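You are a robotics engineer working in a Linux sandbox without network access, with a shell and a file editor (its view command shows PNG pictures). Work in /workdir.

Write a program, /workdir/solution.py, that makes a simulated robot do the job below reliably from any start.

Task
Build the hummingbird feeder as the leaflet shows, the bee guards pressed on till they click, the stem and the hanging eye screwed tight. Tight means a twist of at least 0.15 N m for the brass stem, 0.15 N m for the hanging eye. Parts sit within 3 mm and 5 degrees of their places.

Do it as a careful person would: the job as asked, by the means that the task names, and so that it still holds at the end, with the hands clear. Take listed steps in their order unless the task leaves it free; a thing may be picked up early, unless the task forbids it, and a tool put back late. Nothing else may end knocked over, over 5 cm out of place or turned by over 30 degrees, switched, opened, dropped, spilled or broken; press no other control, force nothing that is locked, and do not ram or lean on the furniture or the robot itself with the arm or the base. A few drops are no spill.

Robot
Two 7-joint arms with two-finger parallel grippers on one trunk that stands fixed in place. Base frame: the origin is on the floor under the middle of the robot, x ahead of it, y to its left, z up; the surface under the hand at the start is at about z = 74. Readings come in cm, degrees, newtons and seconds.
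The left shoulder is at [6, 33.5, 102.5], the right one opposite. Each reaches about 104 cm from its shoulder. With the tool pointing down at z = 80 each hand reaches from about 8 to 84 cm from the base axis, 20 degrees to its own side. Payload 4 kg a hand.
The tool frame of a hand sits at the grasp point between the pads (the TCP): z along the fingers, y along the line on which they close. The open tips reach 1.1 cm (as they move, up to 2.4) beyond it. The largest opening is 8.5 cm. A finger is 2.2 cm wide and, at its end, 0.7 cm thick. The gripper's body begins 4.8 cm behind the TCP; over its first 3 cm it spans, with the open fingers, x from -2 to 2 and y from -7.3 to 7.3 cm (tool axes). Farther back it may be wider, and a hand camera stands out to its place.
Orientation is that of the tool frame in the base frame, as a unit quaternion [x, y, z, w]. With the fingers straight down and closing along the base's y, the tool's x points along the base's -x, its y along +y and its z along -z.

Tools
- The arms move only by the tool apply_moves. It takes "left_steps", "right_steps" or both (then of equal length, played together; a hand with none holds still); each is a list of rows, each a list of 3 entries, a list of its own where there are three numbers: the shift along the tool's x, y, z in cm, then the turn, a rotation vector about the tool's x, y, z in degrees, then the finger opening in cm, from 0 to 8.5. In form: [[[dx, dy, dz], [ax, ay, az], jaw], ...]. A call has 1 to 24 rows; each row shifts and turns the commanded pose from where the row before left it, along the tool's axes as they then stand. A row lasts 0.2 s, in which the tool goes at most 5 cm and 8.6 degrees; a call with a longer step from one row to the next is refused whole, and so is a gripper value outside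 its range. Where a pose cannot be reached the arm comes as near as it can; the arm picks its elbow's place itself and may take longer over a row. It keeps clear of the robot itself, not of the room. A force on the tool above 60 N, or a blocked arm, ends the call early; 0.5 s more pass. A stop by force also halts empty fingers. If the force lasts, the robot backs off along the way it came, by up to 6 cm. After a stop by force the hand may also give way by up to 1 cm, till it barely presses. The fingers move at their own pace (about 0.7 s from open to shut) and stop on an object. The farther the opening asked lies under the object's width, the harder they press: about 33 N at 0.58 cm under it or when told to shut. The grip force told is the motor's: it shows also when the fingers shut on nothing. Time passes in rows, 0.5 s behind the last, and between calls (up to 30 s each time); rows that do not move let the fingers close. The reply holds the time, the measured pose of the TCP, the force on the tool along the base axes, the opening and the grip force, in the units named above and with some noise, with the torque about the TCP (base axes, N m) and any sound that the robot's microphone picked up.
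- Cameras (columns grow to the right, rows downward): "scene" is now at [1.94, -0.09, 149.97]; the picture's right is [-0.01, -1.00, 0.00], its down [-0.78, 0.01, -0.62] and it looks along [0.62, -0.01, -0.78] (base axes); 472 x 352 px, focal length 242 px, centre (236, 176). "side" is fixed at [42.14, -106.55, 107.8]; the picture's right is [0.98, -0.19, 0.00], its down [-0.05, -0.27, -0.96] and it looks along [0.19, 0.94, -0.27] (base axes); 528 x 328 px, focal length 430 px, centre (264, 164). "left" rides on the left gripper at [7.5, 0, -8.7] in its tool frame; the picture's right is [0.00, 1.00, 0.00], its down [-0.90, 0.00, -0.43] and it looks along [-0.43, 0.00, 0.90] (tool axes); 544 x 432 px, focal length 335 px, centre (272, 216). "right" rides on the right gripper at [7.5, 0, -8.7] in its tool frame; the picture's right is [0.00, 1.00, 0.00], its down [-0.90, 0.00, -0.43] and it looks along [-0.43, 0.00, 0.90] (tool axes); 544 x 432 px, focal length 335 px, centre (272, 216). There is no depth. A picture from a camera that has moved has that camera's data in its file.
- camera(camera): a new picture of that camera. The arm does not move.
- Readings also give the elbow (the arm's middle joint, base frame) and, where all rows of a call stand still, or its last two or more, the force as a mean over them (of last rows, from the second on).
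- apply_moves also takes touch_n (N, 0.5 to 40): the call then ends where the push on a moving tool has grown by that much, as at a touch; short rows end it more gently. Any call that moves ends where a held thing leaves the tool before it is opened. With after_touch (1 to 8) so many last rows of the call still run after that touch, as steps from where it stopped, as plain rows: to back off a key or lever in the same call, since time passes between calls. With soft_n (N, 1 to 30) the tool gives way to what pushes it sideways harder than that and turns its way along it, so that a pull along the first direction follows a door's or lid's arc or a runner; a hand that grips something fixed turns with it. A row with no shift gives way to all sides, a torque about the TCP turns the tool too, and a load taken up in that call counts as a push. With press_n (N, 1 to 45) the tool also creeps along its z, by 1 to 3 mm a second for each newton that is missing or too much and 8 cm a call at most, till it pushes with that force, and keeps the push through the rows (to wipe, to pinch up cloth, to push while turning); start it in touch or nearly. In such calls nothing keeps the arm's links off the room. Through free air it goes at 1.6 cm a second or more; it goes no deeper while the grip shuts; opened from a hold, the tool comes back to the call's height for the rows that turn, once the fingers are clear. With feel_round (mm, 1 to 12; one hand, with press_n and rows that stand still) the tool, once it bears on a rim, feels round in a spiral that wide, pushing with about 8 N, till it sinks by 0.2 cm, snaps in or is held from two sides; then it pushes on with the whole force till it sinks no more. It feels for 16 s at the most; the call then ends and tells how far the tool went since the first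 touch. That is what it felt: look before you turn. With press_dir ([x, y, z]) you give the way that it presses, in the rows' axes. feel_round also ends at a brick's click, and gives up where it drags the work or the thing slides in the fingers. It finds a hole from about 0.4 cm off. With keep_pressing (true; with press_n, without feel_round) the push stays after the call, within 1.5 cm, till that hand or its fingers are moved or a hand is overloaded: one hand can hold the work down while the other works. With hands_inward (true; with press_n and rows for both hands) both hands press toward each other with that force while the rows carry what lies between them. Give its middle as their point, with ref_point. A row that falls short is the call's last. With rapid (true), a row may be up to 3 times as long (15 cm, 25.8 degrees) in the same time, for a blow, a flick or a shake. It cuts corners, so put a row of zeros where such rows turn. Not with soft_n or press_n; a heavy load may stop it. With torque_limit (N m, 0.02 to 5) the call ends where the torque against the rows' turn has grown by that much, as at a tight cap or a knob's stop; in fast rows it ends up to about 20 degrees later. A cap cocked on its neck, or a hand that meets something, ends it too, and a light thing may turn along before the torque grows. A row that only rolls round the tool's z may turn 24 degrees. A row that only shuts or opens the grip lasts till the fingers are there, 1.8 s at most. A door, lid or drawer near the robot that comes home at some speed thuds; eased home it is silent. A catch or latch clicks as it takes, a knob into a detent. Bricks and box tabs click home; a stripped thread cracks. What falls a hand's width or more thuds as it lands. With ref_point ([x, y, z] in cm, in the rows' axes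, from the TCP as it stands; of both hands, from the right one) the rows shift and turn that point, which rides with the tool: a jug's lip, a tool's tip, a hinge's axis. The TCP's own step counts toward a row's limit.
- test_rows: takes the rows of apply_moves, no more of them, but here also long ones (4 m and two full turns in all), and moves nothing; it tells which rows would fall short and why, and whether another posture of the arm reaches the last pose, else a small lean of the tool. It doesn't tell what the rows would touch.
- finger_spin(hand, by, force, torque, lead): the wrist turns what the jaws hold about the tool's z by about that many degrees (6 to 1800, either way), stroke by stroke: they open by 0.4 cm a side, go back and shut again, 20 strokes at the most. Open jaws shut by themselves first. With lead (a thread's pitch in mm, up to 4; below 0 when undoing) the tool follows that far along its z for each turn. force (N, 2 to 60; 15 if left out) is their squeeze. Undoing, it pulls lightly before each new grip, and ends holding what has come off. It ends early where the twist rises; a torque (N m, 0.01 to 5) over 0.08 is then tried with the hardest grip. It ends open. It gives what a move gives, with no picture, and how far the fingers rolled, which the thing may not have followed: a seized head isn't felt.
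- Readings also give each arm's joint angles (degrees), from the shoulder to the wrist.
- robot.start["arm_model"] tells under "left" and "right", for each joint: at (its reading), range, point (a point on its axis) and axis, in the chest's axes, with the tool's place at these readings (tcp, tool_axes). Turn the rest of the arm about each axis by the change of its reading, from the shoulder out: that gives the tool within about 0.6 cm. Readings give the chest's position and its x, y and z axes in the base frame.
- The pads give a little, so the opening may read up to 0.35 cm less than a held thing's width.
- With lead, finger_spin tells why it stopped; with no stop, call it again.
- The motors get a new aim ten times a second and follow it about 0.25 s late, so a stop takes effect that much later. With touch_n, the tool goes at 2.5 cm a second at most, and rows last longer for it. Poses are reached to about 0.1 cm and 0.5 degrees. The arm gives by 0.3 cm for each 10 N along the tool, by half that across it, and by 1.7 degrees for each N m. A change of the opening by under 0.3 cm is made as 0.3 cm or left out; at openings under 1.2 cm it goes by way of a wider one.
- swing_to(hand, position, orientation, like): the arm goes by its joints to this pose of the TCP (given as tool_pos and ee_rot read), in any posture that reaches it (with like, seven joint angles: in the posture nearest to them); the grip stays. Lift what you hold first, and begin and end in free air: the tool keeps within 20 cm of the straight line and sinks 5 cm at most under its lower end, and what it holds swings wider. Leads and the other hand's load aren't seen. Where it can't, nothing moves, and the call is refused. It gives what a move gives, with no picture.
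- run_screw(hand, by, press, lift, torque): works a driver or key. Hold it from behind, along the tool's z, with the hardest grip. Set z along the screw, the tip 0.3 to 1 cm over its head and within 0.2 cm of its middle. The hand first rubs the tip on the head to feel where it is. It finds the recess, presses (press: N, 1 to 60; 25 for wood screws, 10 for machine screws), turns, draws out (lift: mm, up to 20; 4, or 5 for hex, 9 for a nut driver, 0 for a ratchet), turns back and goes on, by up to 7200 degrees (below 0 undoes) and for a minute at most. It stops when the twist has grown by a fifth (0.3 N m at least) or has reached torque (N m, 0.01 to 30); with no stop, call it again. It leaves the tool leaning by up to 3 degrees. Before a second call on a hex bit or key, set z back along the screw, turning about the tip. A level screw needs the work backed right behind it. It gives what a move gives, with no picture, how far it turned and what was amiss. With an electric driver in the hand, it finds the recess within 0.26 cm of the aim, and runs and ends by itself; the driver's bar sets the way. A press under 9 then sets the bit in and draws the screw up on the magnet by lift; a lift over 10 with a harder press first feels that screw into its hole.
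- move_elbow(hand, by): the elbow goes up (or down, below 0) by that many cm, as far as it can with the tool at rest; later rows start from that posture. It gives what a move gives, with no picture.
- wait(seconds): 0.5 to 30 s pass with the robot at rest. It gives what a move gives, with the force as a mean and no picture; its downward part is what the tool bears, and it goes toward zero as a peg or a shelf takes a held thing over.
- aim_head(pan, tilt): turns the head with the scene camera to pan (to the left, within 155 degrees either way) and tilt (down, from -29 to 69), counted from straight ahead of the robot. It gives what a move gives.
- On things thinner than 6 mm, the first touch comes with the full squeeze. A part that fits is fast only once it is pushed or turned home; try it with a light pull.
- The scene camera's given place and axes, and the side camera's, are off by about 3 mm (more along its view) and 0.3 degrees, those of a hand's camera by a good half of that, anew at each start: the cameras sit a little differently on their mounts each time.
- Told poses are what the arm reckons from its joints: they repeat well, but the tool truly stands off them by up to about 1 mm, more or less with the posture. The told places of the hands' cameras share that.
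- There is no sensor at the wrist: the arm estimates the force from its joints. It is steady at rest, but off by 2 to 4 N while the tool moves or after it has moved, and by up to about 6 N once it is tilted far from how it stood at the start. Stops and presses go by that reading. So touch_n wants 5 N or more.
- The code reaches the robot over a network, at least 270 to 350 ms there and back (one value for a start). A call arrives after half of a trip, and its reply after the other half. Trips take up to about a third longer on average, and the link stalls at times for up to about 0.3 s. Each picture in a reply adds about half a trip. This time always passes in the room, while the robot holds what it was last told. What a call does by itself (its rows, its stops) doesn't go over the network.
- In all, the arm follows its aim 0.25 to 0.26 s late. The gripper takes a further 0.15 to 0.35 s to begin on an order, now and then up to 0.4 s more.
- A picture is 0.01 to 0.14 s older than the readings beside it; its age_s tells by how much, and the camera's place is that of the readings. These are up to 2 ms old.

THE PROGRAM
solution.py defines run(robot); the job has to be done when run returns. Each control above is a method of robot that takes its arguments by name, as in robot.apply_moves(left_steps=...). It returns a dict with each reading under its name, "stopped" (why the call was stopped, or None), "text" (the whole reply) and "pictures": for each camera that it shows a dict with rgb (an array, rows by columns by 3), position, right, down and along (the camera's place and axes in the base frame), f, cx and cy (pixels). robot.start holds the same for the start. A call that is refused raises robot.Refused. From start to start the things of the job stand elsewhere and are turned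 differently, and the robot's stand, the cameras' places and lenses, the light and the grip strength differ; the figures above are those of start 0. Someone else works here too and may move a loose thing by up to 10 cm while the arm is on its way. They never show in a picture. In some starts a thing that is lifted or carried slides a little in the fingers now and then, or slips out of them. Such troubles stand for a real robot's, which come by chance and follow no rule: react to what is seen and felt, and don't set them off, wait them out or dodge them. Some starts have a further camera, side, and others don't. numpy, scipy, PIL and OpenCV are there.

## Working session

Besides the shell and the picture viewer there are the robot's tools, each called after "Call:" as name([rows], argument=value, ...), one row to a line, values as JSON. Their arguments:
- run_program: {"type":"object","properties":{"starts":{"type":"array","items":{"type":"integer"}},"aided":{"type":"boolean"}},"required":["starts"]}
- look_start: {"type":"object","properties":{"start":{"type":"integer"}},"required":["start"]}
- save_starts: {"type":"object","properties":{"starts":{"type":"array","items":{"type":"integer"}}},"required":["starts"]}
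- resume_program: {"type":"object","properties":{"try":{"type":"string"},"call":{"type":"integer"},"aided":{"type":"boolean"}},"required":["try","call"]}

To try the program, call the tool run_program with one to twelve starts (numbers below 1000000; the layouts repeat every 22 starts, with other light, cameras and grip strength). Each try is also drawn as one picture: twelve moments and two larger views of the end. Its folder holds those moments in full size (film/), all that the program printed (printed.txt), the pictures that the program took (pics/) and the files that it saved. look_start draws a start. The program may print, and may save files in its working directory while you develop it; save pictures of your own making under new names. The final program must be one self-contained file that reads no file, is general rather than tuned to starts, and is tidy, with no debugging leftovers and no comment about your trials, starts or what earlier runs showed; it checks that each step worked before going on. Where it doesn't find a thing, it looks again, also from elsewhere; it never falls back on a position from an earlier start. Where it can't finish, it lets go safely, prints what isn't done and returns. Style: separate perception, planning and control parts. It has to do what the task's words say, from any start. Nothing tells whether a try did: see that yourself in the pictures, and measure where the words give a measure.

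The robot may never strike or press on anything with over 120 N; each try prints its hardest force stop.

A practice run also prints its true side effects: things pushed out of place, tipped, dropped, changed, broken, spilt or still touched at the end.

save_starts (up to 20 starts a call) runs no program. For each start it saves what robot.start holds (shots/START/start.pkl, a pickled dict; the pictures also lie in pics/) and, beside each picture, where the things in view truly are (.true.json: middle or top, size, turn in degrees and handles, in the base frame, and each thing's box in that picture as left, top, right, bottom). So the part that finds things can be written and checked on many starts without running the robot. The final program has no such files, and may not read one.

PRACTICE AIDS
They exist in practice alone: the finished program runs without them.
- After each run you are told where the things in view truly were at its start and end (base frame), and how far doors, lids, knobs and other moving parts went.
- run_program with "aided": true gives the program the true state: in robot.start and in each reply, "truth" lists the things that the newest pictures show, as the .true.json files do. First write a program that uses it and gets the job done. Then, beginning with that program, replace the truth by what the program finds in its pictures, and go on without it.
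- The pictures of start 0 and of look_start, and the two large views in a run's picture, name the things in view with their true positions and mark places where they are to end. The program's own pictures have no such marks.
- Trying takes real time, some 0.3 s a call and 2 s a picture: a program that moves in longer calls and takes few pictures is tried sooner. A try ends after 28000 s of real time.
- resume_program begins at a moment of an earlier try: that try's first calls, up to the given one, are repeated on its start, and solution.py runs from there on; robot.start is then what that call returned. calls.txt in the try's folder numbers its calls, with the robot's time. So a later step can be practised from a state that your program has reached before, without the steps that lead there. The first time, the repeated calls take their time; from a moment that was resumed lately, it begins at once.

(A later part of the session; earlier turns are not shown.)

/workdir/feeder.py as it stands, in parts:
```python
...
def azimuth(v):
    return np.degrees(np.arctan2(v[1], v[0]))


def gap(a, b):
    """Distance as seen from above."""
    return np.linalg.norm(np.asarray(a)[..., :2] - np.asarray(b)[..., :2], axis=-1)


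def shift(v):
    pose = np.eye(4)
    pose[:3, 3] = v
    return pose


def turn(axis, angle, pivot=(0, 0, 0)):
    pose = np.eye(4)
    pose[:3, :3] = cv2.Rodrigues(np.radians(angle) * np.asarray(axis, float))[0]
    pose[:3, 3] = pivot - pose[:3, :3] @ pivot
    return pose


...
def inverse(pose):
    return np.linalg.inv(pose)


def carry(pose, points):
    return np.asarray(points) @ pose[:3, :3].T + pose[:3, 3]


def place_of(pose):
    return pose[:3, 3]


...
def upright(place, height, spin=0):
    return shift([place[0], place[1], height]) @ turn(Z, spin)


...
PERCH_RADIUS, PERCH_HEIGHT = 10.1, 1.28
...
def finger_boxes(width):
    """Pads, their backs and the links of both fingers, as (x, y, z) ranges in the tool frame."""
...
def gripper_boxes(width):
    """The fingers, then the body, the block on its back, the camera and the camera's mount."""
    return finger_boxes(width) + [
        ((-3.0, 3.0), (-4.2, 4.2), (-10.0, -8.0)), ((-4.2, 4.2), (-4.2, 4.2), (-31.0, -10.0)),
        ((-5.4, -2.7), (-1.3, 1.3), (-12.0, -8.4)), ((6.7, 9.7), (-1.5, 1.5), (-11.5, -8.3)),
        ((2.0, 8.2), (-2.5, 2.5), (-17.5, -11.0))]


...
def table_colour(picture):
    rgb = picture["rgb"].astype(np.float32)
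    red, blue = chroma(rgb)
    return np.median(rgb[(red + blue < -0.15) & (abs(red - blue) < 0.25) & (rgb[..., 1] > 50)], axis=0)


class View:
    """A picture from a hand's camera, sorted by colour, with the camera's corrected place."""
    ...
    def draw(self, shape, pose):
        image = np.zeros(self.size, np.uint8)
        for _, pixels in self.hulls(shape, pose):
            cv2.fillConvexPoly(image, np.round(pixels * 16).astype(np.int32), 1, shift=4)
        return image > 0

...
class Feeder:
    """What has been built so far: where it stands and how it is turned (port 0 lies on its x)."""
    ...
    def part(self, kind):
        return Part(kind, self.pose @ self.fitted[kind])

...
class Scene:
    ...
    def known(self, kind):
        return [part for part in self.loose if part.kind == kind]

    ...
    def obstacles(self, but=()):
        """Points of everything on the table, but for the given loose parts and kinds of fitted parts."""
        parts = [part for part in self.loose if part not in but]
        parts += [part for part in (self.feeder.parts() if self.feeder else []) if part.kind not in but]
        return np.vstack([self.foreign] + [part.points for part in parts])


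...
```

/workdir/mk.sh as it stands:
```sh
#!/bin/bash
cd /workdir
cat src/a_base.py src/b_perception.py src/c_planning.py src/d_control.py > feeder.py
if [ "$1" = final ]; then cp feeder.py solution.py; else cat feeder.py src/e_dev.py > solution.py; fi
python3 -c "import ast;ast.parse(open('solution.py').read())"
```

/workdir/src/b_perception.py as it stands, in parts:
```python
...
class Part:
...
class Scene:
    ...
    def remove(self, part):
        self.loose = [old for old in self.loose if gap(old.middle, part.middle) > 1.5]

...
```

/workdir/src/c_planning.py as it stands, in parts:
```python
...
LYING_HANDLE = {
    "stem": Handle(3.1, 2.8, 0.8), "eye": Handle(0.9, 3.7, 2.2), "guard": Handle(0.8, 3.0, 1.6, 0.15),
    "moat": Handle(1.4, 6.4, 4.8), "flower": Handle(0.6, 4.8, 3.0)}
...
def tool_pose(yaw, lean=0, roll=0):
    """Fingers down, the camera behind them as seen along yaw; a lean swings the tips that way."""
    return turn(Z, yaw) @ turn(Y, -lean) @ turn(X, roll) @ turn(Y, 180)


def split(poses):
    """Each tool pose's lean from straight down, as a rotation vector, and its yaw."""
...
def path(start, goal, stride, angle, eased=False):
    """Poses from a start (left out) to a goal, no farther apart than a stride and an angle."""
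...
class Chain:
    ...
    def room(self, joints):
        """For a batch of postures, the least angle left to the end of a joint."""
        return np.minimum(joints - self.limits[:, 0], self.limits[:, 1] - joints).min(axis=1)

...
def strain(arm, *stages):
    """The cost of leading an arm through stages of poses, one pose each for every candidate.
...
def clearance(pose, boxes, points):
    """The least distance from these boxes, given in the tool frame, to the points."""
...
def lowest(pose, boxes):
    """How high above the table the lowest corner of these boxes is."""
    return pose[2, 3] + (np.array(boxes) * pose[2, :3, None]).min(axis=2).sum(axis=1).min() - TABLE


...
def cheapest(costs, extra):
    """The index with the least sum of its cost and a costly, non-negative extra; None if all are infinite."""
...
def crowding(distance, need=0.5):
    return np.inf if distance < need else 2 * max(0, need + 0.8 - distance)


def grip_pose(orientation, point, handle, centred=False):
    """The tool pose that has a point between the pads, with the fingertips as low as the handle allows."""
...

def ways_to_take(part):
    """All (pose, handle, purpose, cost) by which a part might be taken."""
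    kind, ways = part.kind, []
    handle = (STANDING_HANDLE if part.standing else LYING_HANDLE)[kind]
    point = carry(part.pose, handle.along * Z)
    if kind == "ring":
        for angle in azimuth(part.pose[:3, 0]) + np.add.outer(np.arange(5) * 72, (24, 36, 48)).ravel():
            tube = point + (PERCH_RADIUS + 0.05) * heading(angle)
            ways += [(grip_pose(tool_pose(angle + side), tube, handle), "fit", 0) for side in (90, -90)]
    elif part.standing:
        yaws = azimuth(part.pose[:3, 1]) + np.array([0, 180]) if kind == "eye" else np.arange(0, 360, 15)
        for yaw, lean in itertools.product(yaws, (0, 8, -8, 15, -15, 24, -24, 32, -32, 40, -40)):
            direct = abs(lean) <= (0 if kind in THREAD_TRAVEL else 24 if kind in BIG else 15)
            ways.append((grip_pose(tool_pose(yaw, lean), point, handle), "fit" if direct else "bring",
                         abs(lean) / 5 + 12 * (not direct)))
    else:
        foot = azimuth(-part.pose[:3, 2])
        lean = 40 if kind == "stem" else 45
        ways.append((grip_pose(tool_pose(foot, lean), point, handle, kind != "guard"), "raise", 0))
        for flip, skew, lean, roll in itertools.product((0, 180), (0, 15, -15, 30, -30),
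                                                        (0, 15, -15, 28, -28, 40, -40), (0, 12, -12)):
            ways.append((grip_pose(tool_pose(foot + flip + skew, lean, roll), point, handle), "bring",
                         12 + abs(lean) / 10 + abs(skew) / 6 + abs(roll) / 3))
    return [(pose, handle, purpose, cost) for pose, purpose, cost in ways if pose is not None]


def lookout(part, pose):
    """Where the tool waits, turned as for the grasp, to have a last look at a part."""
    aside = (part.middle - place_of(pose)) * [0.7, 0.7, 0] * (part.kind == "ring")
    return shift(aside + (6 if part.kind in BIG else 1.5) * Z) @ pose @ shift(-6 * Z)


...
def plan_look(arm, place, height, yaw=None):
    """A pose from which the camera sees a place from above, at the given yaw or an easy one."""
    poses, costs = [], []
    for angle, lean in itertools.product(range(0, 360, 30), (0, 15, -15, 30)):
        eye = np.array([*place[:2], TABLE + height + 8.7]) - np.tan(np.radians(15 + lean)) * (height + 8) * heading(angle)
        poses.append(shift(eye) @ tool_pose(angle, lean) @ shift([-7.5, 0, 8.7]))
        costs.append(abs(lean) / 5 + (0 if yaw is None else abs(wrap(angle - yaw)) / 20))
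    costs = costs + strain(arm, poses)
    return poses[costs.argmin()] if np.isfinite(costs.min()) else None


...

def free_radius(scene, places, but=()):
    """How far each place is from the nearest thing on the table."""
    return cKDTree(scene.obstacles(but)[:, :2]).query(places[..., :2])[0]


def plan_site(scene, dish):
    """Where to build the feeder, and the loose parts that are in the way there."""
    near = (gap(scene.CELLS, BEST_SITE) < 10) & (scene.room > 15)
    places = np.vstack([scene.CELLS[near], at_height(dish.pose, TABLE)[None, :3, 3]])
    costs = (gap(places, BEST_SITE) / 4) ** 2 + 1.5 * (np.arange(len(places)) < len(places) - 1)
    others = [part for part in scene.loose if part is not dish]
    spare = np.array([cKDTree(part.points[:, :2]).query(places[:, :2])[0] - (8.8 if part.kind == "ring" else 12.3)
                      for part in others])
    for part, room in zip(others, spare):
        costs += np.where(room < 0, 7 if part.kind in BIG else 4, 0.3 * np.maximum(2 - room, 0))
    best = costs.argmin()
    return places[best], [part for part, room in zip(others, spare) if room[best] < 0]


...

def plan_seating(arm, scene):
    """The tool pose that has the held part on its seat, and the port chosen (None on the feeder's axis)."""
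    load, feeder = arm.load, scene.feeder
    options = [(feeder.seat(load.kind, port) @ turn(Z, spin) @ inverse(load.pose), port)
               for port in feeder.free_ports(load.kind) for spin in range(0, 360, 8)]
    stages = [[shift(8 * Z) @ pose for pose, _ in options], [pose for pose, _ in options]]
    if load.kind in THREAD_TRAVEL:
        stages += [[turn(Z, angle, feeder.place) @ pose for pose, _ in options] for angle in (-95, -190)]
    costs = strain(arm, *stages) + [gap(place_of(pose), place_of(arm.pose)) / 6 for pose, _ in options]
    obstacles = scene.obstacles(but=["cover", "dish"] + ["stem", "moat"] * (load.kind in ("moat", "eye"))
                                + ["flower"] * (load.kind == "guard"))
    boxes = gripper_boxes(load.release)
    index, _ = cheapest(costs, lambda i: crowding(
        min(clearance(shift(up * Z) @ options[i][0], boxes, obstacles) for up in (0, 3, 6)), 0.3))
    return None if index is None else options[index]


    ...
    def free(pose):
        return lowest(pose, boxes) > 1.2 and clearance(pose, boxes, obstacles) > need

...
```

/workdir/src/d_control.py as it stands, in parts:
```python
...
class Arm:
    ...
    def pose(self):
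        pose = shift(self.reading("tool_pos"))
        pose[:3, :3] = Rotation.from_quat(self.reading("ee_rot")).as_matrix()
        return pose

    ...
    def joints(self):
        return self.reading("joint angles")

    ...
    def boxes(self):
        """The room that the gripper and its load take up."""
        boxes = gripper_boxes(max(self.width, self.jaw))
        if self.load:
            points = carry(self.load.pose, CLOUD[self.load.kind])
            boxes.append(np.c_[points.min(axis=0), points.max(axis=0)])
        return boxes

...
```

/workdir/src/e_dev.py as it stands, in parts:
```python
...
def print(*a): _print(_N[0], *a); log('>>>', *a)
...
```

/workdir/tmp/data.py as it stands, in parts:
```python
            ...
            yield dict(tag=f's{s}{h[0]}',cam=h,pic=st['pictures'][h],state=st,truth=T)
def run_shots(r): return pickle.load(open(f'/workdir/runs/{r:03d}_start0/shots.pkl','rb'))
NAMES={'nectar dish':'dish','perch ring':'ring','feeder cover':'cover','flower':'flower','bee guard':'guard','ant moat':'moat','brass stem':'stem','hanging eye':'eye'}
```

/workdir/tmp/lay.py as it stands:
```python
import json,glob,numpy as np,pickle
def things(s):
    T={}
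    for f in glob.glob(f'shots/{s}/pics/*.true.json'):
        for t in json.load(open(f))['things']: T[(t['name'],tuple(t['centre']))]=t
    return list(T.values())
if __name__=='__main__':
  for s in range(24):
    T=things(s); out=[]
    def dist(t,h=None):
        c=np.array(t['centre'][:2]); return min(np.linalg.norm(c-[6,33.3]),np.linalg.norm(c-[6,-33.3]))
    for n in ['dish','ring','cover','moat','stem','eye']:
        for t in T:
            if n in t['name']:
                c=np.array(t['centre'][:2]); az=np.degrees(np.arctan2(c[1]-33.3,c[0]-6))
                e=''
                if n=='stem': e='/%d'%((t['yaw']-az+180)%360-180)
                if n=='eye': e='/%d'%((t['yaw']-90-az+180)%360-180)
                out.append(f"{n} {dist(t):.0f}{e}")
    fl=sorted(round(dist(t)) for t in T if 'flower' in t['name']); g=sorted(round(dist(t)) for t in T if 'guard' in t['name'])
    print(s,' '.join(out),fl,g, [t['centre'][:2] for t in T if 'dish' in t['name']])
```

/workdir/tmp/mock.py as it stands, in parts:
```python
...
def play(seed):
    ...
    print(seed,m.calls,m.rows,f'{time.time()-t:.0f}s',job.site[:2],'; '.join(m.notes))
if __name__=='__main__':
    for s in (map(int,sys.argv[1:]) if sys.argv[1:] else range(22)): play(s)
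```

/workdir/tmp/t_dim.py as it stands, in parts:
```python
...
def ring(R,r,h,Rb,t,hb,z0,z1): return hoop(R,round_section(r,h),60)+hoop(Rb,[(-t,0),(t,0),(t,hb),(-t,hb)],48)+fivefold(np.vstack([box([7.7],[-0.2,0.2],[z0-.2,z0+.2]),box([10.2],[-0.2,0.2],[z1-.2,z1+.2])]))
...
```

```bash
cd /workdir; python3 - <<'EOF'
p='/workdir/src/c_planning.py'; s=open(p).read()
s=s.replace('''        """For a batch of postures, the least angle left to the end of a joint."""
        return np.minimum(joints - self.limits[:, 0], self.limits[:, 1] - joints).min(axis=1)''','''        """For a batch of postures, the least angle left to the end of a joint or to a straight wrist."""
        return np.c_[joints - self.limits[:, 0], self.limits[:, 1] - joints, abs(joints[:, 5])].min(axis=1)''')
open(p,'w').write(s)
EOF
./mk.sh; cat > tmp/dbg.py <<'EOF'
import sys; sys.path[:0]=['/workdir','/workdir/tmp']
from mock import *
def T(p): l,y=split(p[None]); return f'{place_of(p)} y{y[0]:.0f} l{np.degrees(np.linalg.norm(l)):.0f}'
pg=F.plan_grasp
def spy(arms,part,scene):
    r=pg(arms,part,scene)
    if part.kind==sys.argv[2]:
        print(part.middle,azimuth(-part.pose[:3,2]),r and (r.hand,r.purpose,r.cost,T(r.pose)),len(scene.known(part.kind)))
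        if not part.standing:
            w=ways_to_take(part)[0]; print('   ',w[2],T(w[0]),[(strain(a,[lookout(part,w[0])],[w[0]]),a.joints) for a in arms],clearance(w[0],gripper_boxes(3.7),scene.obstacles([part])),clearance(lookout(part,w[0]),gripper_boxes(3.7),scene.obstacles([part])))
    return r
F.plan_grasp=spy
play(int(sys.argv[1]))
EOF
python3 tmp/dbg.py 4 eye | cut -c1-300 | head -12; python3 tmp/dbg.py 12 flower | cut -c1-200
```

```text
[49.6 29.  74.8] 7.016709298534876e-15 ('left', 'bring', np.float64(14.073063569427857), '[51.3 29.  76.6] y0 l0') 1
    raise [49.7 29.  76.7] y0 l45 [(array([inf]), array([ 11. ,  44.6, -51.2,  74.3,  34.2,  76.7,  78.6])), (array([3.]), array([-47.6,  28.1, -45.7,  91.5,  21.1,  69.4,  87.7]))] 3.0 3.0
[49.6 29.  74.8] 7.016709298534876e-15 ('left', 'bring', np.float64(12.41129352203057), '[51.3 29.  76.6] y0 l0') 1
    raise [49.7 29.  76.7] y0 l45 [(array([inf]), array([-30.2,  49.7, -59.9, 100.3,  49.3,  60.6, 132.3]))] 3.0 3.0
[53.  25.  74.5] 80.00000000000001 ('left', 'bring', np.float64(12.590347826468811), '[53.3 26.6 76.6] y80 l0') 1
    bring [53.3 26.6 76.6] y80 l0 [(array([0.6]), array([-15.8,  46.9, -37.9,  98. ,  36.9,  48.3,  61.2])), (array([inf]), array([-47.6,  28.1, -45.7,  91.5,  21.1,  69.4,  87.7]))] 3.0 3.0
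[53.  25.  74.8] 80.00000000000001 ('left', 'bring', np.float64(12.379888066402259), '[53.3 26.6 76.6] y80 l0') 1
    raise [53.  25.1 76.7] y80 l45 [(array([2.]), array([-17.4,  43.3, -40.8,  96. ,  33.7,  53.7,  63.7]))] 0.17105572378610034 0.7156032337561307
[53.  25.  74.5] 80.00000000000001 ('left', 'bring', np.float64(12.590506450229393), '[53.3 26.6 76.6] y80 l0') 1
    bring [53.3 26.6 76.6] y80 l0 [(array([0.6]), array([-15.8,  46.9, -38. ,  98. ,  36.9,  48.4,  61.2])), (array([inf]), array([-47.6,  28.1, -45.7,  91.5,  21.1,  69.4,  87.7]))] 3.0 3.0
[53.  25.  74.8] 80.00000000000001 ('left', 'bring', np.float64(12.379990589213941), '[53.3 26.6 76.6] y80 l0') 1
    raise [53.  25.1 76.7] y80 l45 [(array([2.]), array([-17.5,  43.3, -40.9,  96. ,  33.8,  53.7,  63.7]))] 0.17105572378608613 0.715603233756088
[45.4  0.1 74.6] -180.0 ('left', 'fit', np.float64(1.5828761754793035), '[45.4  0.1 76.6] y15 l0') 5
[45.4  0.1 74.6] -180.0 ('left', 'fit', np.float64(0.33715141937793797), '[45.4  0.1 76.6] y15 l0') 5
[ 60.8 -42.   74.6] -180.0 ('right', 'fit', np.float64(0.9292181630278796), '[ 60.8 -42.   76.6] y-75 l0') 4
[ 60.8 -42.   74.6] -180.0 ('right', 'fit', np.float64(0.29318238929765583), '[ 60.8 -42.   76.6] y-75 l0') 4
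[ 55.2 -35.7  74.6] -180.0 ('right', 'fit', np.float64(1.1542786506531297), '[ 55.2 -35.7  76.6] y-60 l0') 3
[ 55.2 -35.7  74.6] -180.0 ('right', 'fit', np.float64(0.362290409090219), '[ 55.2 -35.7  76.6] y-60 l0') 3
[ 45.  -50.1  74.6] -180.0 ('right', 'fit', np.float64(1.5163040676613098), '[ 45.  -50.1  76.6] y-75 l0') 2
[ 45.  -50.1  74.6] -180.0 ('right', 'fit', np.float64(0.46931684027597426), '[ 45.  -50.1  76.6] y-75 l0') 2
[ 34.5 -17.6  74.6] -180.0 ('right', 'fit', np.float64(3.979652440620839), '[ 34.5 -17.6  76.6] y-15 l0') 1
[ 34.5 -17.6  74.6] -180.0 ('right', 'fit', np.float64(2.560753550015259), '[ 34.5 -17.6  76.6] y-15 l0') 1
12 867 4891 33s [49.  2.] swing left; dish:fit8; stem:raise40; Trouble: no flower is to be seen.; Trouble: no flower is to be seen.; Trouble: no flower is to be seen.; Trouble: no flower is to be seen
```

```bash
cd /workdir; python3 - <<'EOF'
p='/workdir/src/c_planning.py'; s=open(p).read()
a=s.index("def free_radius"); b=s.index("def plan_site")
s=s[:a]+'''def free_radius(scene, places):
    """How far each place is from the nearest thing on the table; the inside of the ring doesn't count as free."""
    rings = [gap(places, ring.middle) - PERCH_RADIUS for ring in scene.known("ring")]
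    return np.min([cKDTree(scene.obstacles()[:, :2]).query(places[:, :2])[0], *rings], axis=0)


'''+s[b:]
s=s.replace('''        foot = azimuth(-part.pose[:3, 2])
        lean = 40 if kind == "stem" else 45
        ways.append((grip_pose(tool_pose(foot, lean), point, handle, kind != "guard"), "raise", 0))
''','''        foot = azimuth(-part.pose[:3, 2])
        ways.append((raising_grip(part), "raise", 0))
''')
s=s.replace('''def ways_to_take(part):''','''def raising_grip(part):
    """The grip on a lying part, leaning toward its foot, with which it can be tipped upright."""
    handle = LYING_HANDLE[part.kind]
    orientation = tool_pose(azimuth(-part.pose[:3, 2]), 40 if part.kind == "stem" else 45)
    return grip_pose(orientation, carry(part.pose, handle.along * Z), handle, part.kind != "guard")


def ways_to_take(part):''')
a=s.index("    poses, costs = [], []\n    for (spot, worth), spin"); b=s.index("def plan_seating")
s=s[:a]+'''    poses, next_grips, costs = [], [], []
    for (spot, worth), spin in itertools.product(places, range(0, 360, 20)):
        rest = Part(load.kind, shift(spot * [1, 1, 0]) @ turn(Z, spin) @ level)
        pose = rest.pose @ inverse(load.pose)
        too_low = max(0, 0.1 - lowest(pose, finger_boxes(arm.width)[:2]), 0.6 - lowest(pose, boxes[4:]))
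        poses.append(shift(too_low * Z) @ pose)
        next_grips.append(pose if rest.standing else raising_grip(rest))
        costs.append(worth)
    if not poses:
        return None
    costs = costs + strain(arm, [shift(7 * Z) @ pose for pose in poses], poses) + strain(arm, next_grips) / 2
    index, _ = cheapest(costs, lambda i: crowding(clearance(poses[i], boxes, obstacles), 0.8) + crowding(
        min(clearance(next_grips[i] @ shift(-back * Z), boxes, obstacles) for back in (0, 6)), 1.2))
    return None if index is None else poses[index]


'''+s[b:]
s=s.replace("[:60:4]","[:100:5]")
open(p,'w').write(s)
p='/workdir/src/b_perception.py'; s=open(p).read()
s=s.replace("if gap(old.middle, part.middle) > 1.5]","if old.kind != part.kind or gap(old.middle, part.middle) > 1.5]")
open(p,'w').write(s)
EOF
./mk.sh; cat > tmp/mockall.sh <<'EOF'
cd /workdir; (timeout 570 python3 tmp/mock.py 0 1 2 3 4 5 6 7 8 9 10 > tmp/o1.txt 2>&1 &  timeout 570 python3 tmp/mock.py 11 12 13 14 15 16 17 18 19 20 21 > tmp/o2.txt 2>&1; wait); cat tmp/o1.txt tmp/o2.txt | sed 's/swing left; //g;s/swing right; //g;s/The feeder is built./OK/' | cut -c1-300
EOF
bash tmp/mockall.sh
```

```text
0 311 2230 15s [57. -1.] stem:raise40; flower:fit15; eye:bring0; eye:raise45; OK
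1 307 2148 15s [53. -1.] stem:raise40; guard:fit15; guard:fit8; eye:bring0; eye:raise45; OK
2 305 2149 16s [62.1 -1.2] stem:bring0; stem:raise40; guard:fit15; guard:fit15; guard:fit15; eye:bring0; eye:raise45; OK
3 296 2115 15s [46. -3.] cover:fit15; stem:raise40; flower:fit8; guard:fit8; moat:fit15; eye:raise45; OK; swing left
4 317 2243 13s [49.  1.] stem:raise40; flower:fit8; guard:fit15; guard:fit15; eye:bring0; eye:raise45; OK; swing left
5 312 2116 15s [50.  5.] cover:fit8; stem:raise40; guard:fit15; eye:raise45; OK
6 298 2146 15s [45.9  5.1] stem:bring0; stem:raise40; guard:fit15; moat:fit15; eye:raise45; OK; swing left
7 327 2280 14s [46.  5.] stem:bring19; stem:raise40; flower:fit8; flower:fit8; flower:fit15; guard:fit8; moat:fit15; eye:bring0; eye:raise45; OK
8 315 2271 16s [49.5 -0.9] stem:bring40; stem:raise40; flower:fit15; flower:bring32; eye:bring0; eye:raise45; OK; swing left
9 300 2197 15s [44.  4.] stem:raise40; dish:fit8; cover:fit8; guard:fit8; moat:fit15; eye:raise45; OK
10 318 2246 16s [48.  0.] stem:raise40; flower:bring24; guard:fit15; guard:bring32; eye:raise45; OK; swing right
11 316 2264 15s [50. -2.] stem:bring0; stem:raise40; flower:fit8; moat:fit15; eye:bring15; eye:raise45; OK
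12 317 2277 15s [49.  2.] dish:fit8; stem:raise40; flower:fit8; guard:bring24; moat:fit15; eye:raise45; OK; swing left
13 309 2255 13s [49. -2.] stem:raise40; flower:fit15; guard:bring24; guard:fit8; eye:raise45; OK
14 327 2326 14s [41.  3.] stem:bring0; stem:raise40; guard:fit15; guard:bring24; guard:fit8; eye:bring0; eye:raise45; OK
15 307 2198 15s [50.  0.] stem:bring15; stem:raise40; flower:fit8; flower:fit8; eye:raise45; OK
16 316 2214 15s [48. -2.] stem:raise40; guard:bring24; eye:raise45; OK
Traceback (most recent call last):
  File "/workdir/tmp/mock.py", line 78, in <module>
    for s in (map(int,sys.argv[1:]) if sys.argv[1:] else range(22)): play(s)
                                                                     ~~~~^^^
  File "/workdir/tmp/mock.py", line 75, in play
    t=time.time(); job.build()
                   ~~~~~~~~~^^
  File "/workdir/feeder.py", line 1745, in build
    self.first_look()
    ~~~~~~~~~~~~~~~^^
  File "/workdir/tmp/mock.py", line 51, in first_look
    p=sc.CELLS[(free_radius(sc,sc.CELLS)>RADIUS[kind]+4)&(sc.room>14)]; m.notes.append('added '+kind); sc.loose.append(Part(kind,resting(kind,p[np.random.RandomState(0).randint(len(p))],SIDEWAYS_TILT[kind]*(kind in THREAD_TRAVEL))))
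                ~~~~~~~~~~~^^^^^^^^^^^^^
  File "/workdir/feeder.py", line 1055, in free_radius
    return np.min([cKDTree(scene.obstacles()[:, :2]).query(places[:, :2])[0], *rings], axis=0)
                   ~~~~~~~~~~~~~~~~~~~~~~~~~~~~~~~~~~~~~~~^^^^^^^^^^^^^^^
  File "scipy/spatial/_ckdtree.pyx", line 787, in scipy.spatial._ckdtree.cKDTree.query
  File "scipy/spatial/_ckdtree.pyx", line 1619, in scipy.spatial._ckdtree.num_points
ValueError: x must consist of vectors of length 2 but has shape (101, 2, 3)
```

```bash
cd /workdir; sed -i 's/free_radius(sc,sc.CELLS)>/free_radius(sc,sc.CELLS.reshape(-1,3)).reshape(sc.room.shape)>/' tmp/mock.py; python3 tmp/mock.py 17 19 21 | cut -c1-250; wc -l src/*
```

```text
17 318 2271 15s [45. -1.] added guard; stem:bring0; stem:raise40; flower:fit8; flower:bring32; guard:fit15; moat:fit8; eye:raise45; The feeder is built.; swing left
19 126 922 6s [43.  6.] swing right; swing left; stem:bring0; stem:raise40; MARGIN -1 left rise/tighten [-27.6  42.  -80.8 113.9  47.8  41.5 176.4]; Trouble: no free way for the left arm.; MARGIN -1 left recover/attempt [-27.6  42.  -80.8 113.9  47.8
21 319 2257 16s [50.  0.] swing right; swing left; stem:bring0; stem:raise40; flower:fit15; flower:fit8; moat:bring32; eye:raise45; The feeder is built.
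  186 src/a_base.py
  582 src/b_perception.py
  428 src/c_planning.py
  561 src/d_control.py
   70 src/e_dev.py
 1827 total
```

Call:
run_program(starts=[0], aided=true)

```text
start 0: the program ran to its end; ended at 294 s after 144 calls; force stops 0; side effects: feeder cover is still touched; picture: runs/020_start0/film.png
truly, at the start (base frame, cm): nectar dish middle [68.1, -3.5, 77.2], turned 57.0 degrees; perch ring middle [65.4, 23.5, 74.8], turned -76.0 degrees; feeder cover middle [63.2, -29.7, 75.4], turned -166.0 degrees; flower middle [47.5, 9.9, 74.6], turned 104.0 degrees; flower middle [86.9, -34.9, 74.6], turned 130.0 degrees; flower middle [63.2, -57.0, 74.6], turned 154.0 degrees; flower middle [44.2, -8.5, 74.6], turned 125.0 degrees; flower middle [48.7, -30.1, 74.6], turned -152.0 degrees; ant moat middle [34.6, 16.3, 75.4], turned 140.0 degrees; bee guard middle [73.7, -46.7, 74.8], turned 88.0 degrees; bee guard middle [46.8, -52.6, 74.8], turned 72.0 degrees; bee guard middle [68.8, -46.7, 74.8], turned 77.0 degrees; bee guard middle [65.1, -42.8, 74.8], turned -21.0 degrees; bee guard middle [46.0, -42.7, 74.8], turned 141.0 degrees; brass stem middle [42.9, 18.3, 75.0], turned -52.0 degrees; hanging eye middle [43.8, 37.4, 74.8], turned -132.0 degrees
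truly, at the end (base frame, cm): nectar dish middle [57.0, -1.0, 77.2], turned 77.0 degrees; perch ring middle [56.9, -0.9, 76.3], turned -125.0 degrees; feeder cover middle [48.1, -46.0, 95.9], turned 159.0 degrees; flower middle [47.5, 9.9, 74.6], turned 104.0 degrees; flower middle [86.9, -34.9, 74.6], turned 130.0 degrees; flower middle [63.2, -57.0, 74.6], turned 154.0 degrees; flower middle [44.2, -8.5, 74.6], turned 125.0 degrees; flower middle [48.7, -30.1, 74.6], turned -152.0 degrees; ant moat middle [34.6, 16.3, 75.4], turned 140.0 degrees; bee guard middle [73.7, -46.7, 74.8], turned 88.0 degrees; bee guard middle [46.8, -52.6, 74.8], turned 72.0 degrees; bee guard middle [68.8, -46.7, 74.8], turned 77.0 degrees; bee guard middle [65.1, -42.8, 74.8], turned -21.0 degrees; bee guard middle [46.0, -42.7, 74.8], turned 141.0 degrees; brass stem middle [42.9, 18.3, 75.0], turned -52.0 degrees; hanging eye middle [43.8, 37.4, 74.8], turned -132.0 degrees
71 Trouble: the feeder isn't where it was.
88 Trouble: the feeder isn't where it was.
107 Trouble: the feeder isn't where it was.
124 Trouble: the feeder isn't where it was.
143 Trouble: the feeder isn't where it was.
143 Not done: cover put on, brass stem put on, brass stem screwed down, brass stem tightened, flower put on, flower put on, flower put on, flower put on, flower put on, bee guard put on, bee guard put on, bee guard put on, bee guard put on, bee guard put on, ant moat put on, hanging eye put on, hanging eye screwed down, hanging eye tightened.
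144 calls, 294 s robot, 201 s real
```

```bash
cd /workdir; cut -c1-220 runs/020_start0/log.txt | head -135
```

```text
1 first_look.sweep.use.park.travel.move 4s r 17 [ 47.99 -46.    97.99] y-90 l0.2 w 8.51 F [-1  0  1] M 0.02 q [-46  27 -42  91  19  69  89] 
2 first_look.sweep.park.travel.move 8s l 17 [48.05 46.   97.97] y90 l0.1 w 8.51 F [-1  0  0] M -0.05 q [-20  22  -4  92   2  66 106] 
3 first_look.sweep.park.unwind 11s l 0 [47.97 46.01 97.98] y90 l0.3 w 8.51 F [-1 -1 -1] M 0.04 q [-47  28 -44  91  20  69  89] 
4 first_look.sweep.travel.move 14s l 7 [ 48.02  47.98 106.03] y90 l0.3 w 8.51 F [ 0 -1 -1] M -0.04 q [-48  25 -45  80  17  82  94] 
5 first_look shot 0
6 first_look.sweep.travel.move 17s l 10 [ 47.92  27.93 105.97] y90 l0.3 w 8.51 F [-1  2 -1] M -0.03 q [-26  22 -48  84  17  81  67] 
7 first_look shot 1
8 first_look.sweep.travel.move 20s l 10 [ 47.95   6.   106.12] y90 l0.3 w 8.51 F [-1  1  0] M 0.18 q [  8  32 -45  69  22  87  40] 
9 first_look shot 2
10 first_look.sweep.travel.move 23s l 9 [ 65.     5.99 105.98] y90 l13.8 w 8.51 F [-1  1  0] M -0.1 q [ 14  44 -39  47  35  85  49] 
11 first_look shot 3
12 first_look.sweep.travel.move 26s l 10 [ 64.95  28.07 105.98] y90 l14.0 w 8.51 F [-1 -2  0] M -0.01 q [-17  35 -44  66  29  75  67] 
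13 first_look shot 4
14 first_look.sweep.travel.move 30s l 10 [ 64.9   47.95 105.92] y90 l14.1 w 8.51 F [ 0 -1 -1] M -0.08 q [-38  38 -46  61  27  76  88] 
15 first_look shot 5
16 first_look.sweep.use.park.travel.move 33s l 10 [47.97 46.09 98.04] y90 l0.3 w 8.51 F [ 0 -1  1] M -0.04 q [-49  29 -48  92  23  70  86] 
17 first_look.sweep.travel.move 36s r 7 [ 48.02 -48.02 105.99] y-90 l0.2 w 8.51 F [-1 -1  0] M -0.09 q [-49  25 -45  80  17  83  94] 
18 first_look shot 6
19 first_look.sweep.travel.move 39s r 10 [ 48.03 -27.95 105.99] y-90 l0.3 w 8.51 F [ 0 -2  1] M 0.03 q [-25  22 -47  84  16  81  68] 
20 first_look shot 7
21 first_look.sweep.travel.move 42s r 10 [ 47.96  -6.08 106.01] y-90 l0.1 w 8.51 F [-1 -1  0] M -0.05 q [  8  32 -45  69  22  87  40] 
22 first_look shot 8
23 first_look.sweep.travel.move 46s r 9 [ 65.05  -5.9  105.99] y-90 l13.6 w 8.51 F [-1  0  1] M 0.02 q [ 14  44 -38  47  34  85  50] 
24 first_look shot 9
25 first_look.sweep.travel.move 49s r 10 [ 64.92 -28.03 105.93] y-90 l14.0 w 8.51 F [-1  0  0] M -0.08 q [-17  35 -44  66  29  75  67] 
26 first_look shot 10
27 first_look.sweep.travel.move 52s r 10 [ 64.95 -48.04 105.96] y-90 l14.5 w 8.51 F [-2  1  0] M 0.03 q [-38  38 -45  62  26  75  89] 
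28 first_look shot 11
      first_look (4.5) [array([-0.24,  0.18,  0.19]), array([-0.31, -0.2 ,  0.38])] foreign 3570
         eye [43.91 37.37 74.78] t103 q0.82 true [43.8, 37.4, 74.8] yaw -132.0 tilt 103 err [ 0.11 -0.03]
         stem [42.89 18.36 75.  ] t95 q0.78 true [42.9, 18.3, 75.0] yaw -52.0 tilt 95 err [-0.01  0.06]
         moat [34.7  16.34 75.4 ] t0 q0.90 true [34.6, 16.3, 75.4] yaw 140.0 tilt 0 err [0.1  0.04]
         flower [47.6   9.91 74.6 ] t0 q1.04 true [47.5, 9.9, 74.6] yaw 104.0 tilt 0 err [0.1  0.01]
         ring [65.51 23.47 74.8 ] t0 q0.72 true [65.4, 23.5, 74.8] yaw -76.0 tilt 0 err [ 0.11 -0.03]
         guard [ 46.11 -42.72  74.78] t0 q0.76 true [46.0, -42.7, 74.8] yaw 141.0 tilt 0 err [ 0.11 -0.02]
         guard [ 46.91 -52.63  74.78] t0 q0.85 true [46.8, -52.6, 74.8] yaw 72.0 tilt 0 err [ 0.11 -0.03]
         flower [ 48.72 -30.03  74.6 ] t0 q1.04 true [48.7, -30.1, 74.6] yaw -152.0 tilt 0 err [0.02 0.07]
         flower [44.29 -8.48 74.6 ] t0 q1.02 true [44.2, -8.5, 74.6] yaw 125.0 tilt 0 err [0.09 0.02]
         dish [68.12 -3.51 77.2 ] t0 q0.92 true [68.1, -3.5, 77.2] yaw 57.0 tilt 0 err [ 0.02 -0.01]
         cover [ 63.27 -29.6   75.45] t0 q0.93 true [63.2, -29.7, 75.4] yaw -166.0 tilt 0 err [0.07 0.1 ]
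         flower [ 86.9  -34.94  74.6 ] t0 q0.93 true [86.9, -34.9, 74.6] yaw 130.0 tilt 0 err [-0.   -0.04]
         guard [ 65.16 -42.7   74.78] t0 q0.91 true [65.1, -42.8, 74.8] yaw -21.0 tilt 0 err [0.06 0.1 ]
         flower [ 63.19 -56.92  74.6 ] t0 q1.03 true [63.2, -57.0, 74.6] yaw 154.0 tilt 0 err [-0.01  0.08]
         guard [ 68.9  -46.65  74.78] t0 q0.82 true [68.8, -46.7, 74.8] yaw 77.0 tilt 0 err [0.1  0.05]
         guard [ 73.86 -46.7   74.78] t0 q0.85 true [73.7, -46.7, 74.8] yaw 88.0 tilt 0 err [ 0.16 -0.  ]
      plan_site (0.0) [57. -1. 74.] []
      plan_grasp (0.1) dish right fit 2.2 [68.12 -3.51 78.04] y-60 l0
29 place_dish.fetch.take.travel.move 61s r 16 [68.01 -3.56 89.98] y-60 l0.3 w 3.43 F [ 0 -2  0] M -0.05 q [ 18  66 -40  28  36  92  85] 
30 place_dish.fetch.take.sight.look shot 12
      sight (0.1) dish [68.12 -3.58 77.2 ] t0 q0.86 true [68.1, -3.5, 77.2] yaw 57.0 tilt 0 err [ 0.02 -0.08]
      plan_grasp (0.1) dish right fit 0.7 [68.12 -3.58 78.04] y-60 l0
31 place_dish.fetch.take.pinch.travel.move 64s r 7 [68.2  -3.6  83.87] y-60 l0.1 w 3.43 F [-1 -2  0] M -0.13 q [ 16  68 -39  36  37  83  82] 
32 place_dish.fetch.take.pinch.settle.move 65s r 1 [68.11 -3.58 83.81] y-60 l0.1 w 3.43 F [ 0 -2  0] M -0.1 q [ 16  68 -39  36  37  83  82] 
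33 place_dish.fetch.take.pinch.feel 68s r 12 [68.09 -3.51 78.08] y-60 l0.1 w 3.43 F [ 0 -2  2] M 0.15 q [ 15  72 -40  40  39  77  80] 
34 place_dish.fetch.take.pinch.grip 70s r 2 [68.08 -3.49 78.05] y-60 l0.1 w 1.58 F [ 0 -2  1] M 0.06 q [ 15  72 -40  40  39  77  80] 
35 place_dish.fetch.take.pinch.look shot 13
      measure_held (0.0) shift [-0.04 -0.03  0.  ] dish [68.09 -3.6  77.2 ] t0 q1.00 true [68.1, -3.5, 77.2] yaw 57.0 tilt 0 err [-0.01 -0.1 ]
      plan_put_down (0.0) [56.95 -0.9  78.05] y-40 l0
36 place_dish.put_down.travel.move 73s r 9 [56.96 -0.87 79.63] y-40 l0.2 w 1.58 F [ 0 -1 -1] M -0.12 q [ 13  61 -44  68  41  66  83] 
37 place_dish.put_down.feel 77s r 13 [56.97 -0.93 78.05] y-40 l0.2 w 1.58 F [-1 -1  4] M 0.01 q [ 13  62 -43  69  42  64  82] 
38 place_dish.put_down.let_go.grip 79s r 2 [56.96 -0.93 78.05] y-40 l0.2 w 3.4 F [-1 -1  1] M 0.01 q [ 13  62 -43  69  42  64  82] 
39 place_dish.put_down.rise.move 81s r 5 [56.93 -0.9  84.01] y-40 l0.1 w 3.4 F [ 0 -1 -1] M -0.05 q [ 13  58 -44  66  39  70  84] 
40 place_dish.look_over.travel.move 84s r 8 [56.48 -0.77 96.04] y-30 l0.1 w 8.51 F [-1  0 -1] M 0.11 q [ 14  51 -48  56  36  85  97] 
41 place_dish.look_over.look shot 14
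      plan_grasp (0.1) ring left fit 1.8 [55.76 26.27 77.  ] y74 l0
42 fit.fetch.take.use.park.travel.move 89s r 16 [ 48.   -46.08  97.88] y-90 l0.3 w 8.51 F [-1  0  0] M -0.07 q [-46  28 -43  92  20  69  89] 
43 fit.fetch.take.travel.move 93s l 12 [62.61 24.25 89.03] y74 l0.1 w 2.01 F [0 0 0] M -0.03 q [-11  50 -42  71  33  71  75] 
44 fit.fetch.take.sight.look shot 15
      sight (0.2) ring [65.48 23.44 74.8 ] t0 q0.66 true [65.4, 23.5, 74.8] yaw -76.0 tilt 0 err [ 0.08 -0.06]
      plan_grasp (0.0) ring left fit 0.7 [55.73 26.27 77.  ] y74 l0
45 fit.fetch.take.pinch.travel.move 96s l 8 [55.68 26.28 79.5 ] y74 l0.1 w 2.01 F [0 0 0] M 0.03 q [-16  50 -40  93  39  52  67] 
46 fit.fetch.take.pinch.feel 98s l 6 [55.69 26.26 76.89] y73 l0.4 w 2.01 F [-2  1  0] M -0.03 q [-15  53 -38  94  40  49  66] 
47 fit.fetch.take.pinch.grip 100s l 2 [55.71 26.28 76.94] y74 l0.4 w 0.63 F [-1  1  0] M -0.03 q [-15  53 -38  94  40  49  66] 
48 fit.fetch.take.pinch.look shot 16
      measure_held (0.0) shift [0.05 0.63 0.  ] ring [65.51 24.07 74.8 ] t0 q1.00 true [65.5, 24.1, 74.8] yaw -73.0 tilt 0 err [ 0.01 -0.03]
      plan_seating (0.0) [52.74  8.09 78.44] y22 l0 port None
      plan_seating (0.0) [52.74  8.09 78.44] y22 l0 port None
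49 fit.line_up.travel.move 105s l 17 [52.75  8.03 84.75] y22 l0.3 w 0.63 F [-1  0  0] M 0.13 q [  1  53 -53  83  44  66  97] 
50 fit.line_up.look shot 17
      measure_held (0.0) shift [-0.02  0.04  0.  ] ring [57.06 -0.99 82.58] t0 q1.00 true [57.1, -1.0, 82.6] yaw -124.0 tilt 0 err [-0.04  0.01]
      follow (0.0) True [56.95 -0.95] spin 0.0 true [57.0, -1.0, 77.2] yaw 77.0 tilt 0 err [-0.05  0.05]
51 fit.insert.move 108s l 6 [52.66  8.2  80.81] y22 l0.5 w 0.63 F [ 0 -1  2] M 0.08 q [  1  56 -51  86  46  61  96] 
52 fit.insert.settle.move 108s l 1 [52.71  8.07 80.87] y22 l0.5 w 0.63 F [0 0 0] M 0.09 q [  2  56 -50  85  46  62  96] 
53 fit.insert.settle.move 110s l 1 [52.55  8.08 80.87] y22 l0.5 w 0.63 F [0 1 0] M 0.09 q [  1  56 -51  86  46  61  96] 
54 fit.insert.settle.move 111s l 1 [52.65  8.17 80.81] y22 l0.5 w 0.63 F [0 0 0] M 0.0 q [  1  56 -51  86  46  61  95] 
55 fit.insert.feel 115s l 18 [52.61  8.14 78.36] y22 l0.2 w 0.63 F [-1  1  6] M -0.02 q [  2  58 -49  87  48  58  94] 
56 fit.let_go.grip 117s l 2 [52.59  8.16 78.36] y22 l0.1 w 2.01 F [0 0 1] M -0.02 q [  2  58 -49  87  48  58  94] 
57 fit.rise.move 119s l 5 [52.62  8.14 85.18] y22 l0.2 w 2.01 F [ 1  0 -1] M -0.01 q [  0  52 -52  84  43  65  98] 
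58 fit.confirm.look_over.travel.move 122s l 8 [56.93 -1.01 93.93] y30 l0.4 w 8.48 F [-1  1 -1] M -0.09 q [ 16  55 -50  54  39  85  96] 
59 fit.confirm.look_over.look shot 18
      shows (0.0) ring True true [56.9, -0.9, 76.3] yaw -125.0 tilt 0 err [ 0.13 -0.06]
      plan_grasp (0.2) cover right fit 1.4 [ 63.27 -29.6   77.51] y-60 l0
60 fit.fetch.take.use.park.travel.move 127s l 16 [48.05 46.07 97.88] y90 l0.0 w 8.48 F [ 1 -1  0] M 0.0 q [-48  28 -47  92  22  69  87] 
61 fit.fetch.take.travel.move 131s r 11 [ 63.3  -29.65  89.44] y-60 l0.3 w 4.22 F [-1 -1  1] M -0.16 q [-16  50 -42  70  33  72  95] 
62 fit.fetch.take.sight.look shot 19
      sight (0.5) cover [ 63.27 -29.67  75.45] t0 q0.90 true [63.2, -29.7, 75.4] yaw -166.0 tilt 0 err [0.07 0.03]
      plan_grasp (0.1) cover right fit 0.5 [ 63.27 -29.67  77.51] y-60 l0
63 fit.fetch.take.pinch.travel.move 134s r 8 [ 63.29 -29.73  80.25] y-60 l0.2 w 4.22 F [-1  0  2] M 0.04 q [-16  56 -38  76  36  60  92] 
64 fit.fetch.take.pinch.settle.move 136s r 1 [ 63.3  -29.61  80.37] y-60 l0.3 w 4.22 F [0 0 0] M 0.05 q [-16  56 -38  75  36  61  92] 
65 fit.fetch.take.pinch.settle.move 136s r 1 [ 63.29 -29.72  80.27] y-60 l0.5 w 4.22 F [-2  0  0] M -0.02 q [-16  56 -39  76  36  60  92] 
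66 fit.fetch.take.pinch.settle.move 138s r 1 [ 63.3  -29.61  80.33] y-60 l0.3 w 4.22 F [ 0 -1  1] M -0.11 q [-16  56 -38  76  36  60  92] 
67 fit.fetch.take.pinch.feel 140s r 6 [ 63.22 -29.78  77.45] y-60 l0.3 w 4.22 F [0 0 2] M 0.07 q [-16  59 -38  76  39  58  91] 
68 fit.fetch.take.pinch.grip 141s r 2 [ 63.24 -29.79  77.5 ] y-60 l0.2 w 2.48 F [-1 -2  2] M -0.01 q [-16  59 -38  76  39  58  91] 
69 fit.fetch.take.pinch.look shot 20
      measure_held (0.0) shift [ 0.04 -0.01 -0.  ] cover [ 63.23 -29.72  75.45] t0 q1.00 true [63.2, -29.7, 75.5] yaw -167.0 tilt 0 err [ 0.03 -0.02]
      plan_seating (0.0) [57.07 -1.02 80.4 ] y-36 l0 port None
      plan_seating (0.0) [57.07 -1.02 80.4 ] y-36 l0 port None
70 fit.line_up.travel.move 145s r 13 [ 54.07 -13.57  89.86] y-36 l0.4 w 2.48 F [ 0  0 -1] M 0.03 q [ -4  45 -48  83  35  68  95] 
71 fit.line_up.look shot 21
      measure_held (0.0) shift [ 0.07 -0.07  0.  ] cover [ 54.11 -13.59  87.81] t0 q1.00 true [54.0, -13.5, 87.8] yaw -143.0 tilt 0 err [ 0.11 -0.09]
      follow (0.1) False [57.03 -0.96] spin 0.0 true [57.0, -1.0, 77.2] yaw 77.0 tilt 0 err [0.03 0.04]
>>> Trouble: the feeder isn't where it was.
      plan_put_down (0.2) [ 65.01 -27.07  77.5 ] y-60 l0
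72 recover.put_down.travel.move 149s r 12 [ 65.   -27.01  78.93] y-60 l0.3 w 2.48 F [-1  1 -1] M 0.33 q [-12  59 -39  71  37  62  91] 
73 recover.put_down.feel 153s r 12 [ 65.12 -27.04  77.5 ] y-60 l0.4 w 2.48 F [1 0 4] M 0.12 q [-12  60 -38  71  38  61  90] 
74 recover.put_down.let_go.grip 154s r 2 [ 65.05 -27.04  77.32] y-60 l0.6 w 4.19 F [ 1 -2  1] M 0.08 q [-12  61 -38  71  38  61  90] 
75 recover.put_down.rise.move 156s r 1 [ 65.04 -27.02  80.73] y-60 l0.5 w 4.19 F [-1 -1  0] M 0.14 q [-12  58 -39  70  36  65  92] 
76 recover.look_over.travel.move 159s r 9 [ 64.7  -26.56  95.99] y-60 l0.3 w 8.51 F [ 0  0 -1] M -0.05 q [-12  49 -44  59  32  83  95] 
77 recover.look_over.look shot 22
78 recover.find_feeder.look_over.travel.move 163s r 12 [ 55.68  -0.21 100.01] y-30 l0.3 w 8.51 F [-2 -1  0] M -0.08 q [ 16  49 -47  52  33  90  99] 
79 recover.find_feeder.look_over.look shot 23
      follow (0.1) True [57.08 -0.93] spin 0.0 true [57.0, -1.0, 77.2] yaw 77.0 tilt 0 err [0.08 0.07]
      plan_grasp (0.2) cover right fit 1.1 [ 65.18 -26.94  77.51] y-60 l0
80 fit.fetch.take.travel.move 168s r 12 [ 65.11 -26.97  89.55] y-60 l0.3 w 4.22 F [-1  0 -1] M 0.08 q [-13  52 -42  64  33  75  94] 
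81 fit.fetch.take.sight.look shot 24
      sight (0.4) cover [ 65.19 -26.95  75.45] t0 q0.92 true [65.1, -27.0, 75.4] yaw -167.0 tilt 0 err [0.09 0.05]
      plan_grasp (0.1) cover right fit 0.4 [ 65.19 -26.95  77.51] y-60 l0
82 fit.fetch.take.pinch.travel.move 172s r 8 [ 65.3  -26.97  80.32] y-60 l0.4 w 4.22 F [-1 -2  0] M 0.17 q [-12  58 -38  70  37  63  91] 
83 fit.fetch.take.pinch.settle.move 173s r 1 [ 65.19 -26.92  80.34] y-60 l0.3 w 4.22 F [-2 -1  1] M 0.0 q [-12  58 -39  70  36  63  91] 
84 fit.fetch.take.pinch.feel 175s r 6 [ 65.18 -26.9   77.51] y-60 l0.3 w 4.22 F [ 0 -1  1] M -0.1 q [-12  61 -38  71  37  61  91] 
85 fit.fetch.take.pinch.grip 176s r 2 [ 65.19 -26.92  77.56] y-60 l0.2 w 2.48 F [-1 -1  3] M -0.09 q [-12  61 -38  71  37  61  91] 
86 fit.fetch.take.pinch.look shot 25
      measure_held (0.0) shift [ 0.03 -0.02  0.  ] cover [ 65.23 -26.96  75.45] t0 q1.00 true [65.2, -26.9, 75.5] yaw -167.0 tilt 0 err [ 0.03 -0.06]
      plan_seating (0.0) [57.03 -0.91 80.46] y-36 l0 port None
      plan_seating (0.0) [57.03 -0.91 80.46] y-36 l0 port None
```

```bash
cd /workdir; cat > tmp/sv.py <<'EOF'
"""usage: sv.py run_dir idx [idx...] -> tmp/m.png"""
import sys,pickle,glob; sys.path[:0]=['/workdir','/workdir/tmp']
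from feeder import *
np.set_printoptions(suppress=True,precision=2,linewidth=200)
def load(run):
    d=glob.glob(f'/workdir/runs/{run}')[0]
    return pickle.load(open(d+'/shots.pkl','rb'))
def view(s,shots=None):
    pic=dict(s['pic']); pic['rgb']=cv2.imdecode(pic['rgb'],1)
    t,m=s['table'],s['mount']
    if t is None:
        o=[x for x in shots or [] if x['cam']==s['cam'] and x['table'] is not None]
        t,m=(o[0]['table'],o[0]['mount']) if o else (table_colour(pic),m)
    v=View(pic,s['tool'],s['width'],t,m); v.raw=pic['rgb']; return v
def feeder_of(s):
    f=Feeder((0,0)); f.pose,f.fitted,f.ports=s['feeder'][0].copy(),dict(s['feeder'][1]),list(s['feeder'][2]); return f
def held_of(s): return Part(s['load'][0],s['tool']@s['load'][1])
def outline(im,v,part,col):
    m=v.draw(part.shape,part.pose).astype(np.uint8); im[(m>0)&~(cv2.erode(m,np.ones((3,3)))>0)]=col
def render(s,shots,over=True):
    v=view(s,shots); im=v.raw.copy()
    if over and s['load']: outline(im,v,held_of(s),(0,255,255))
    cv2.putText(im,f"{s['n']} {s['tag'][-40:]}",(3,12),0,0.42,(255,255,0),1)
    return im
def sheet(ims,cols=3,name='/workdir/tmp/m.png',scale=1):
    ims=list(ims); ims+=[ims[0]*0]*(-len(ims)%cols if len(ims)>cols else 0)
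    im=np.vstack([np.hstack(ims[i:i+cols]) for i in range(0,len(ims),cols)])
    cv2.imwrite(name,cv2.resize(im,None,fx=scale,fy=scale,interpolation=cv2.INTER_AREA if scale<1 else cv2.INTER_CUBIC)[...,::-1])
if __name__=='__main__':
    S=load(sys.argv[1]); idx=list(map(int,sys.argv[2:])); sheet([render(S[i],S) for i in idx],3 if len(idx)!=4 else 2,scale=1 if len(idx)<=4 else 0.8)
EOF
python3 tmp/sv.py 020_start0 16 17 21 
```

```text
(no output)
```

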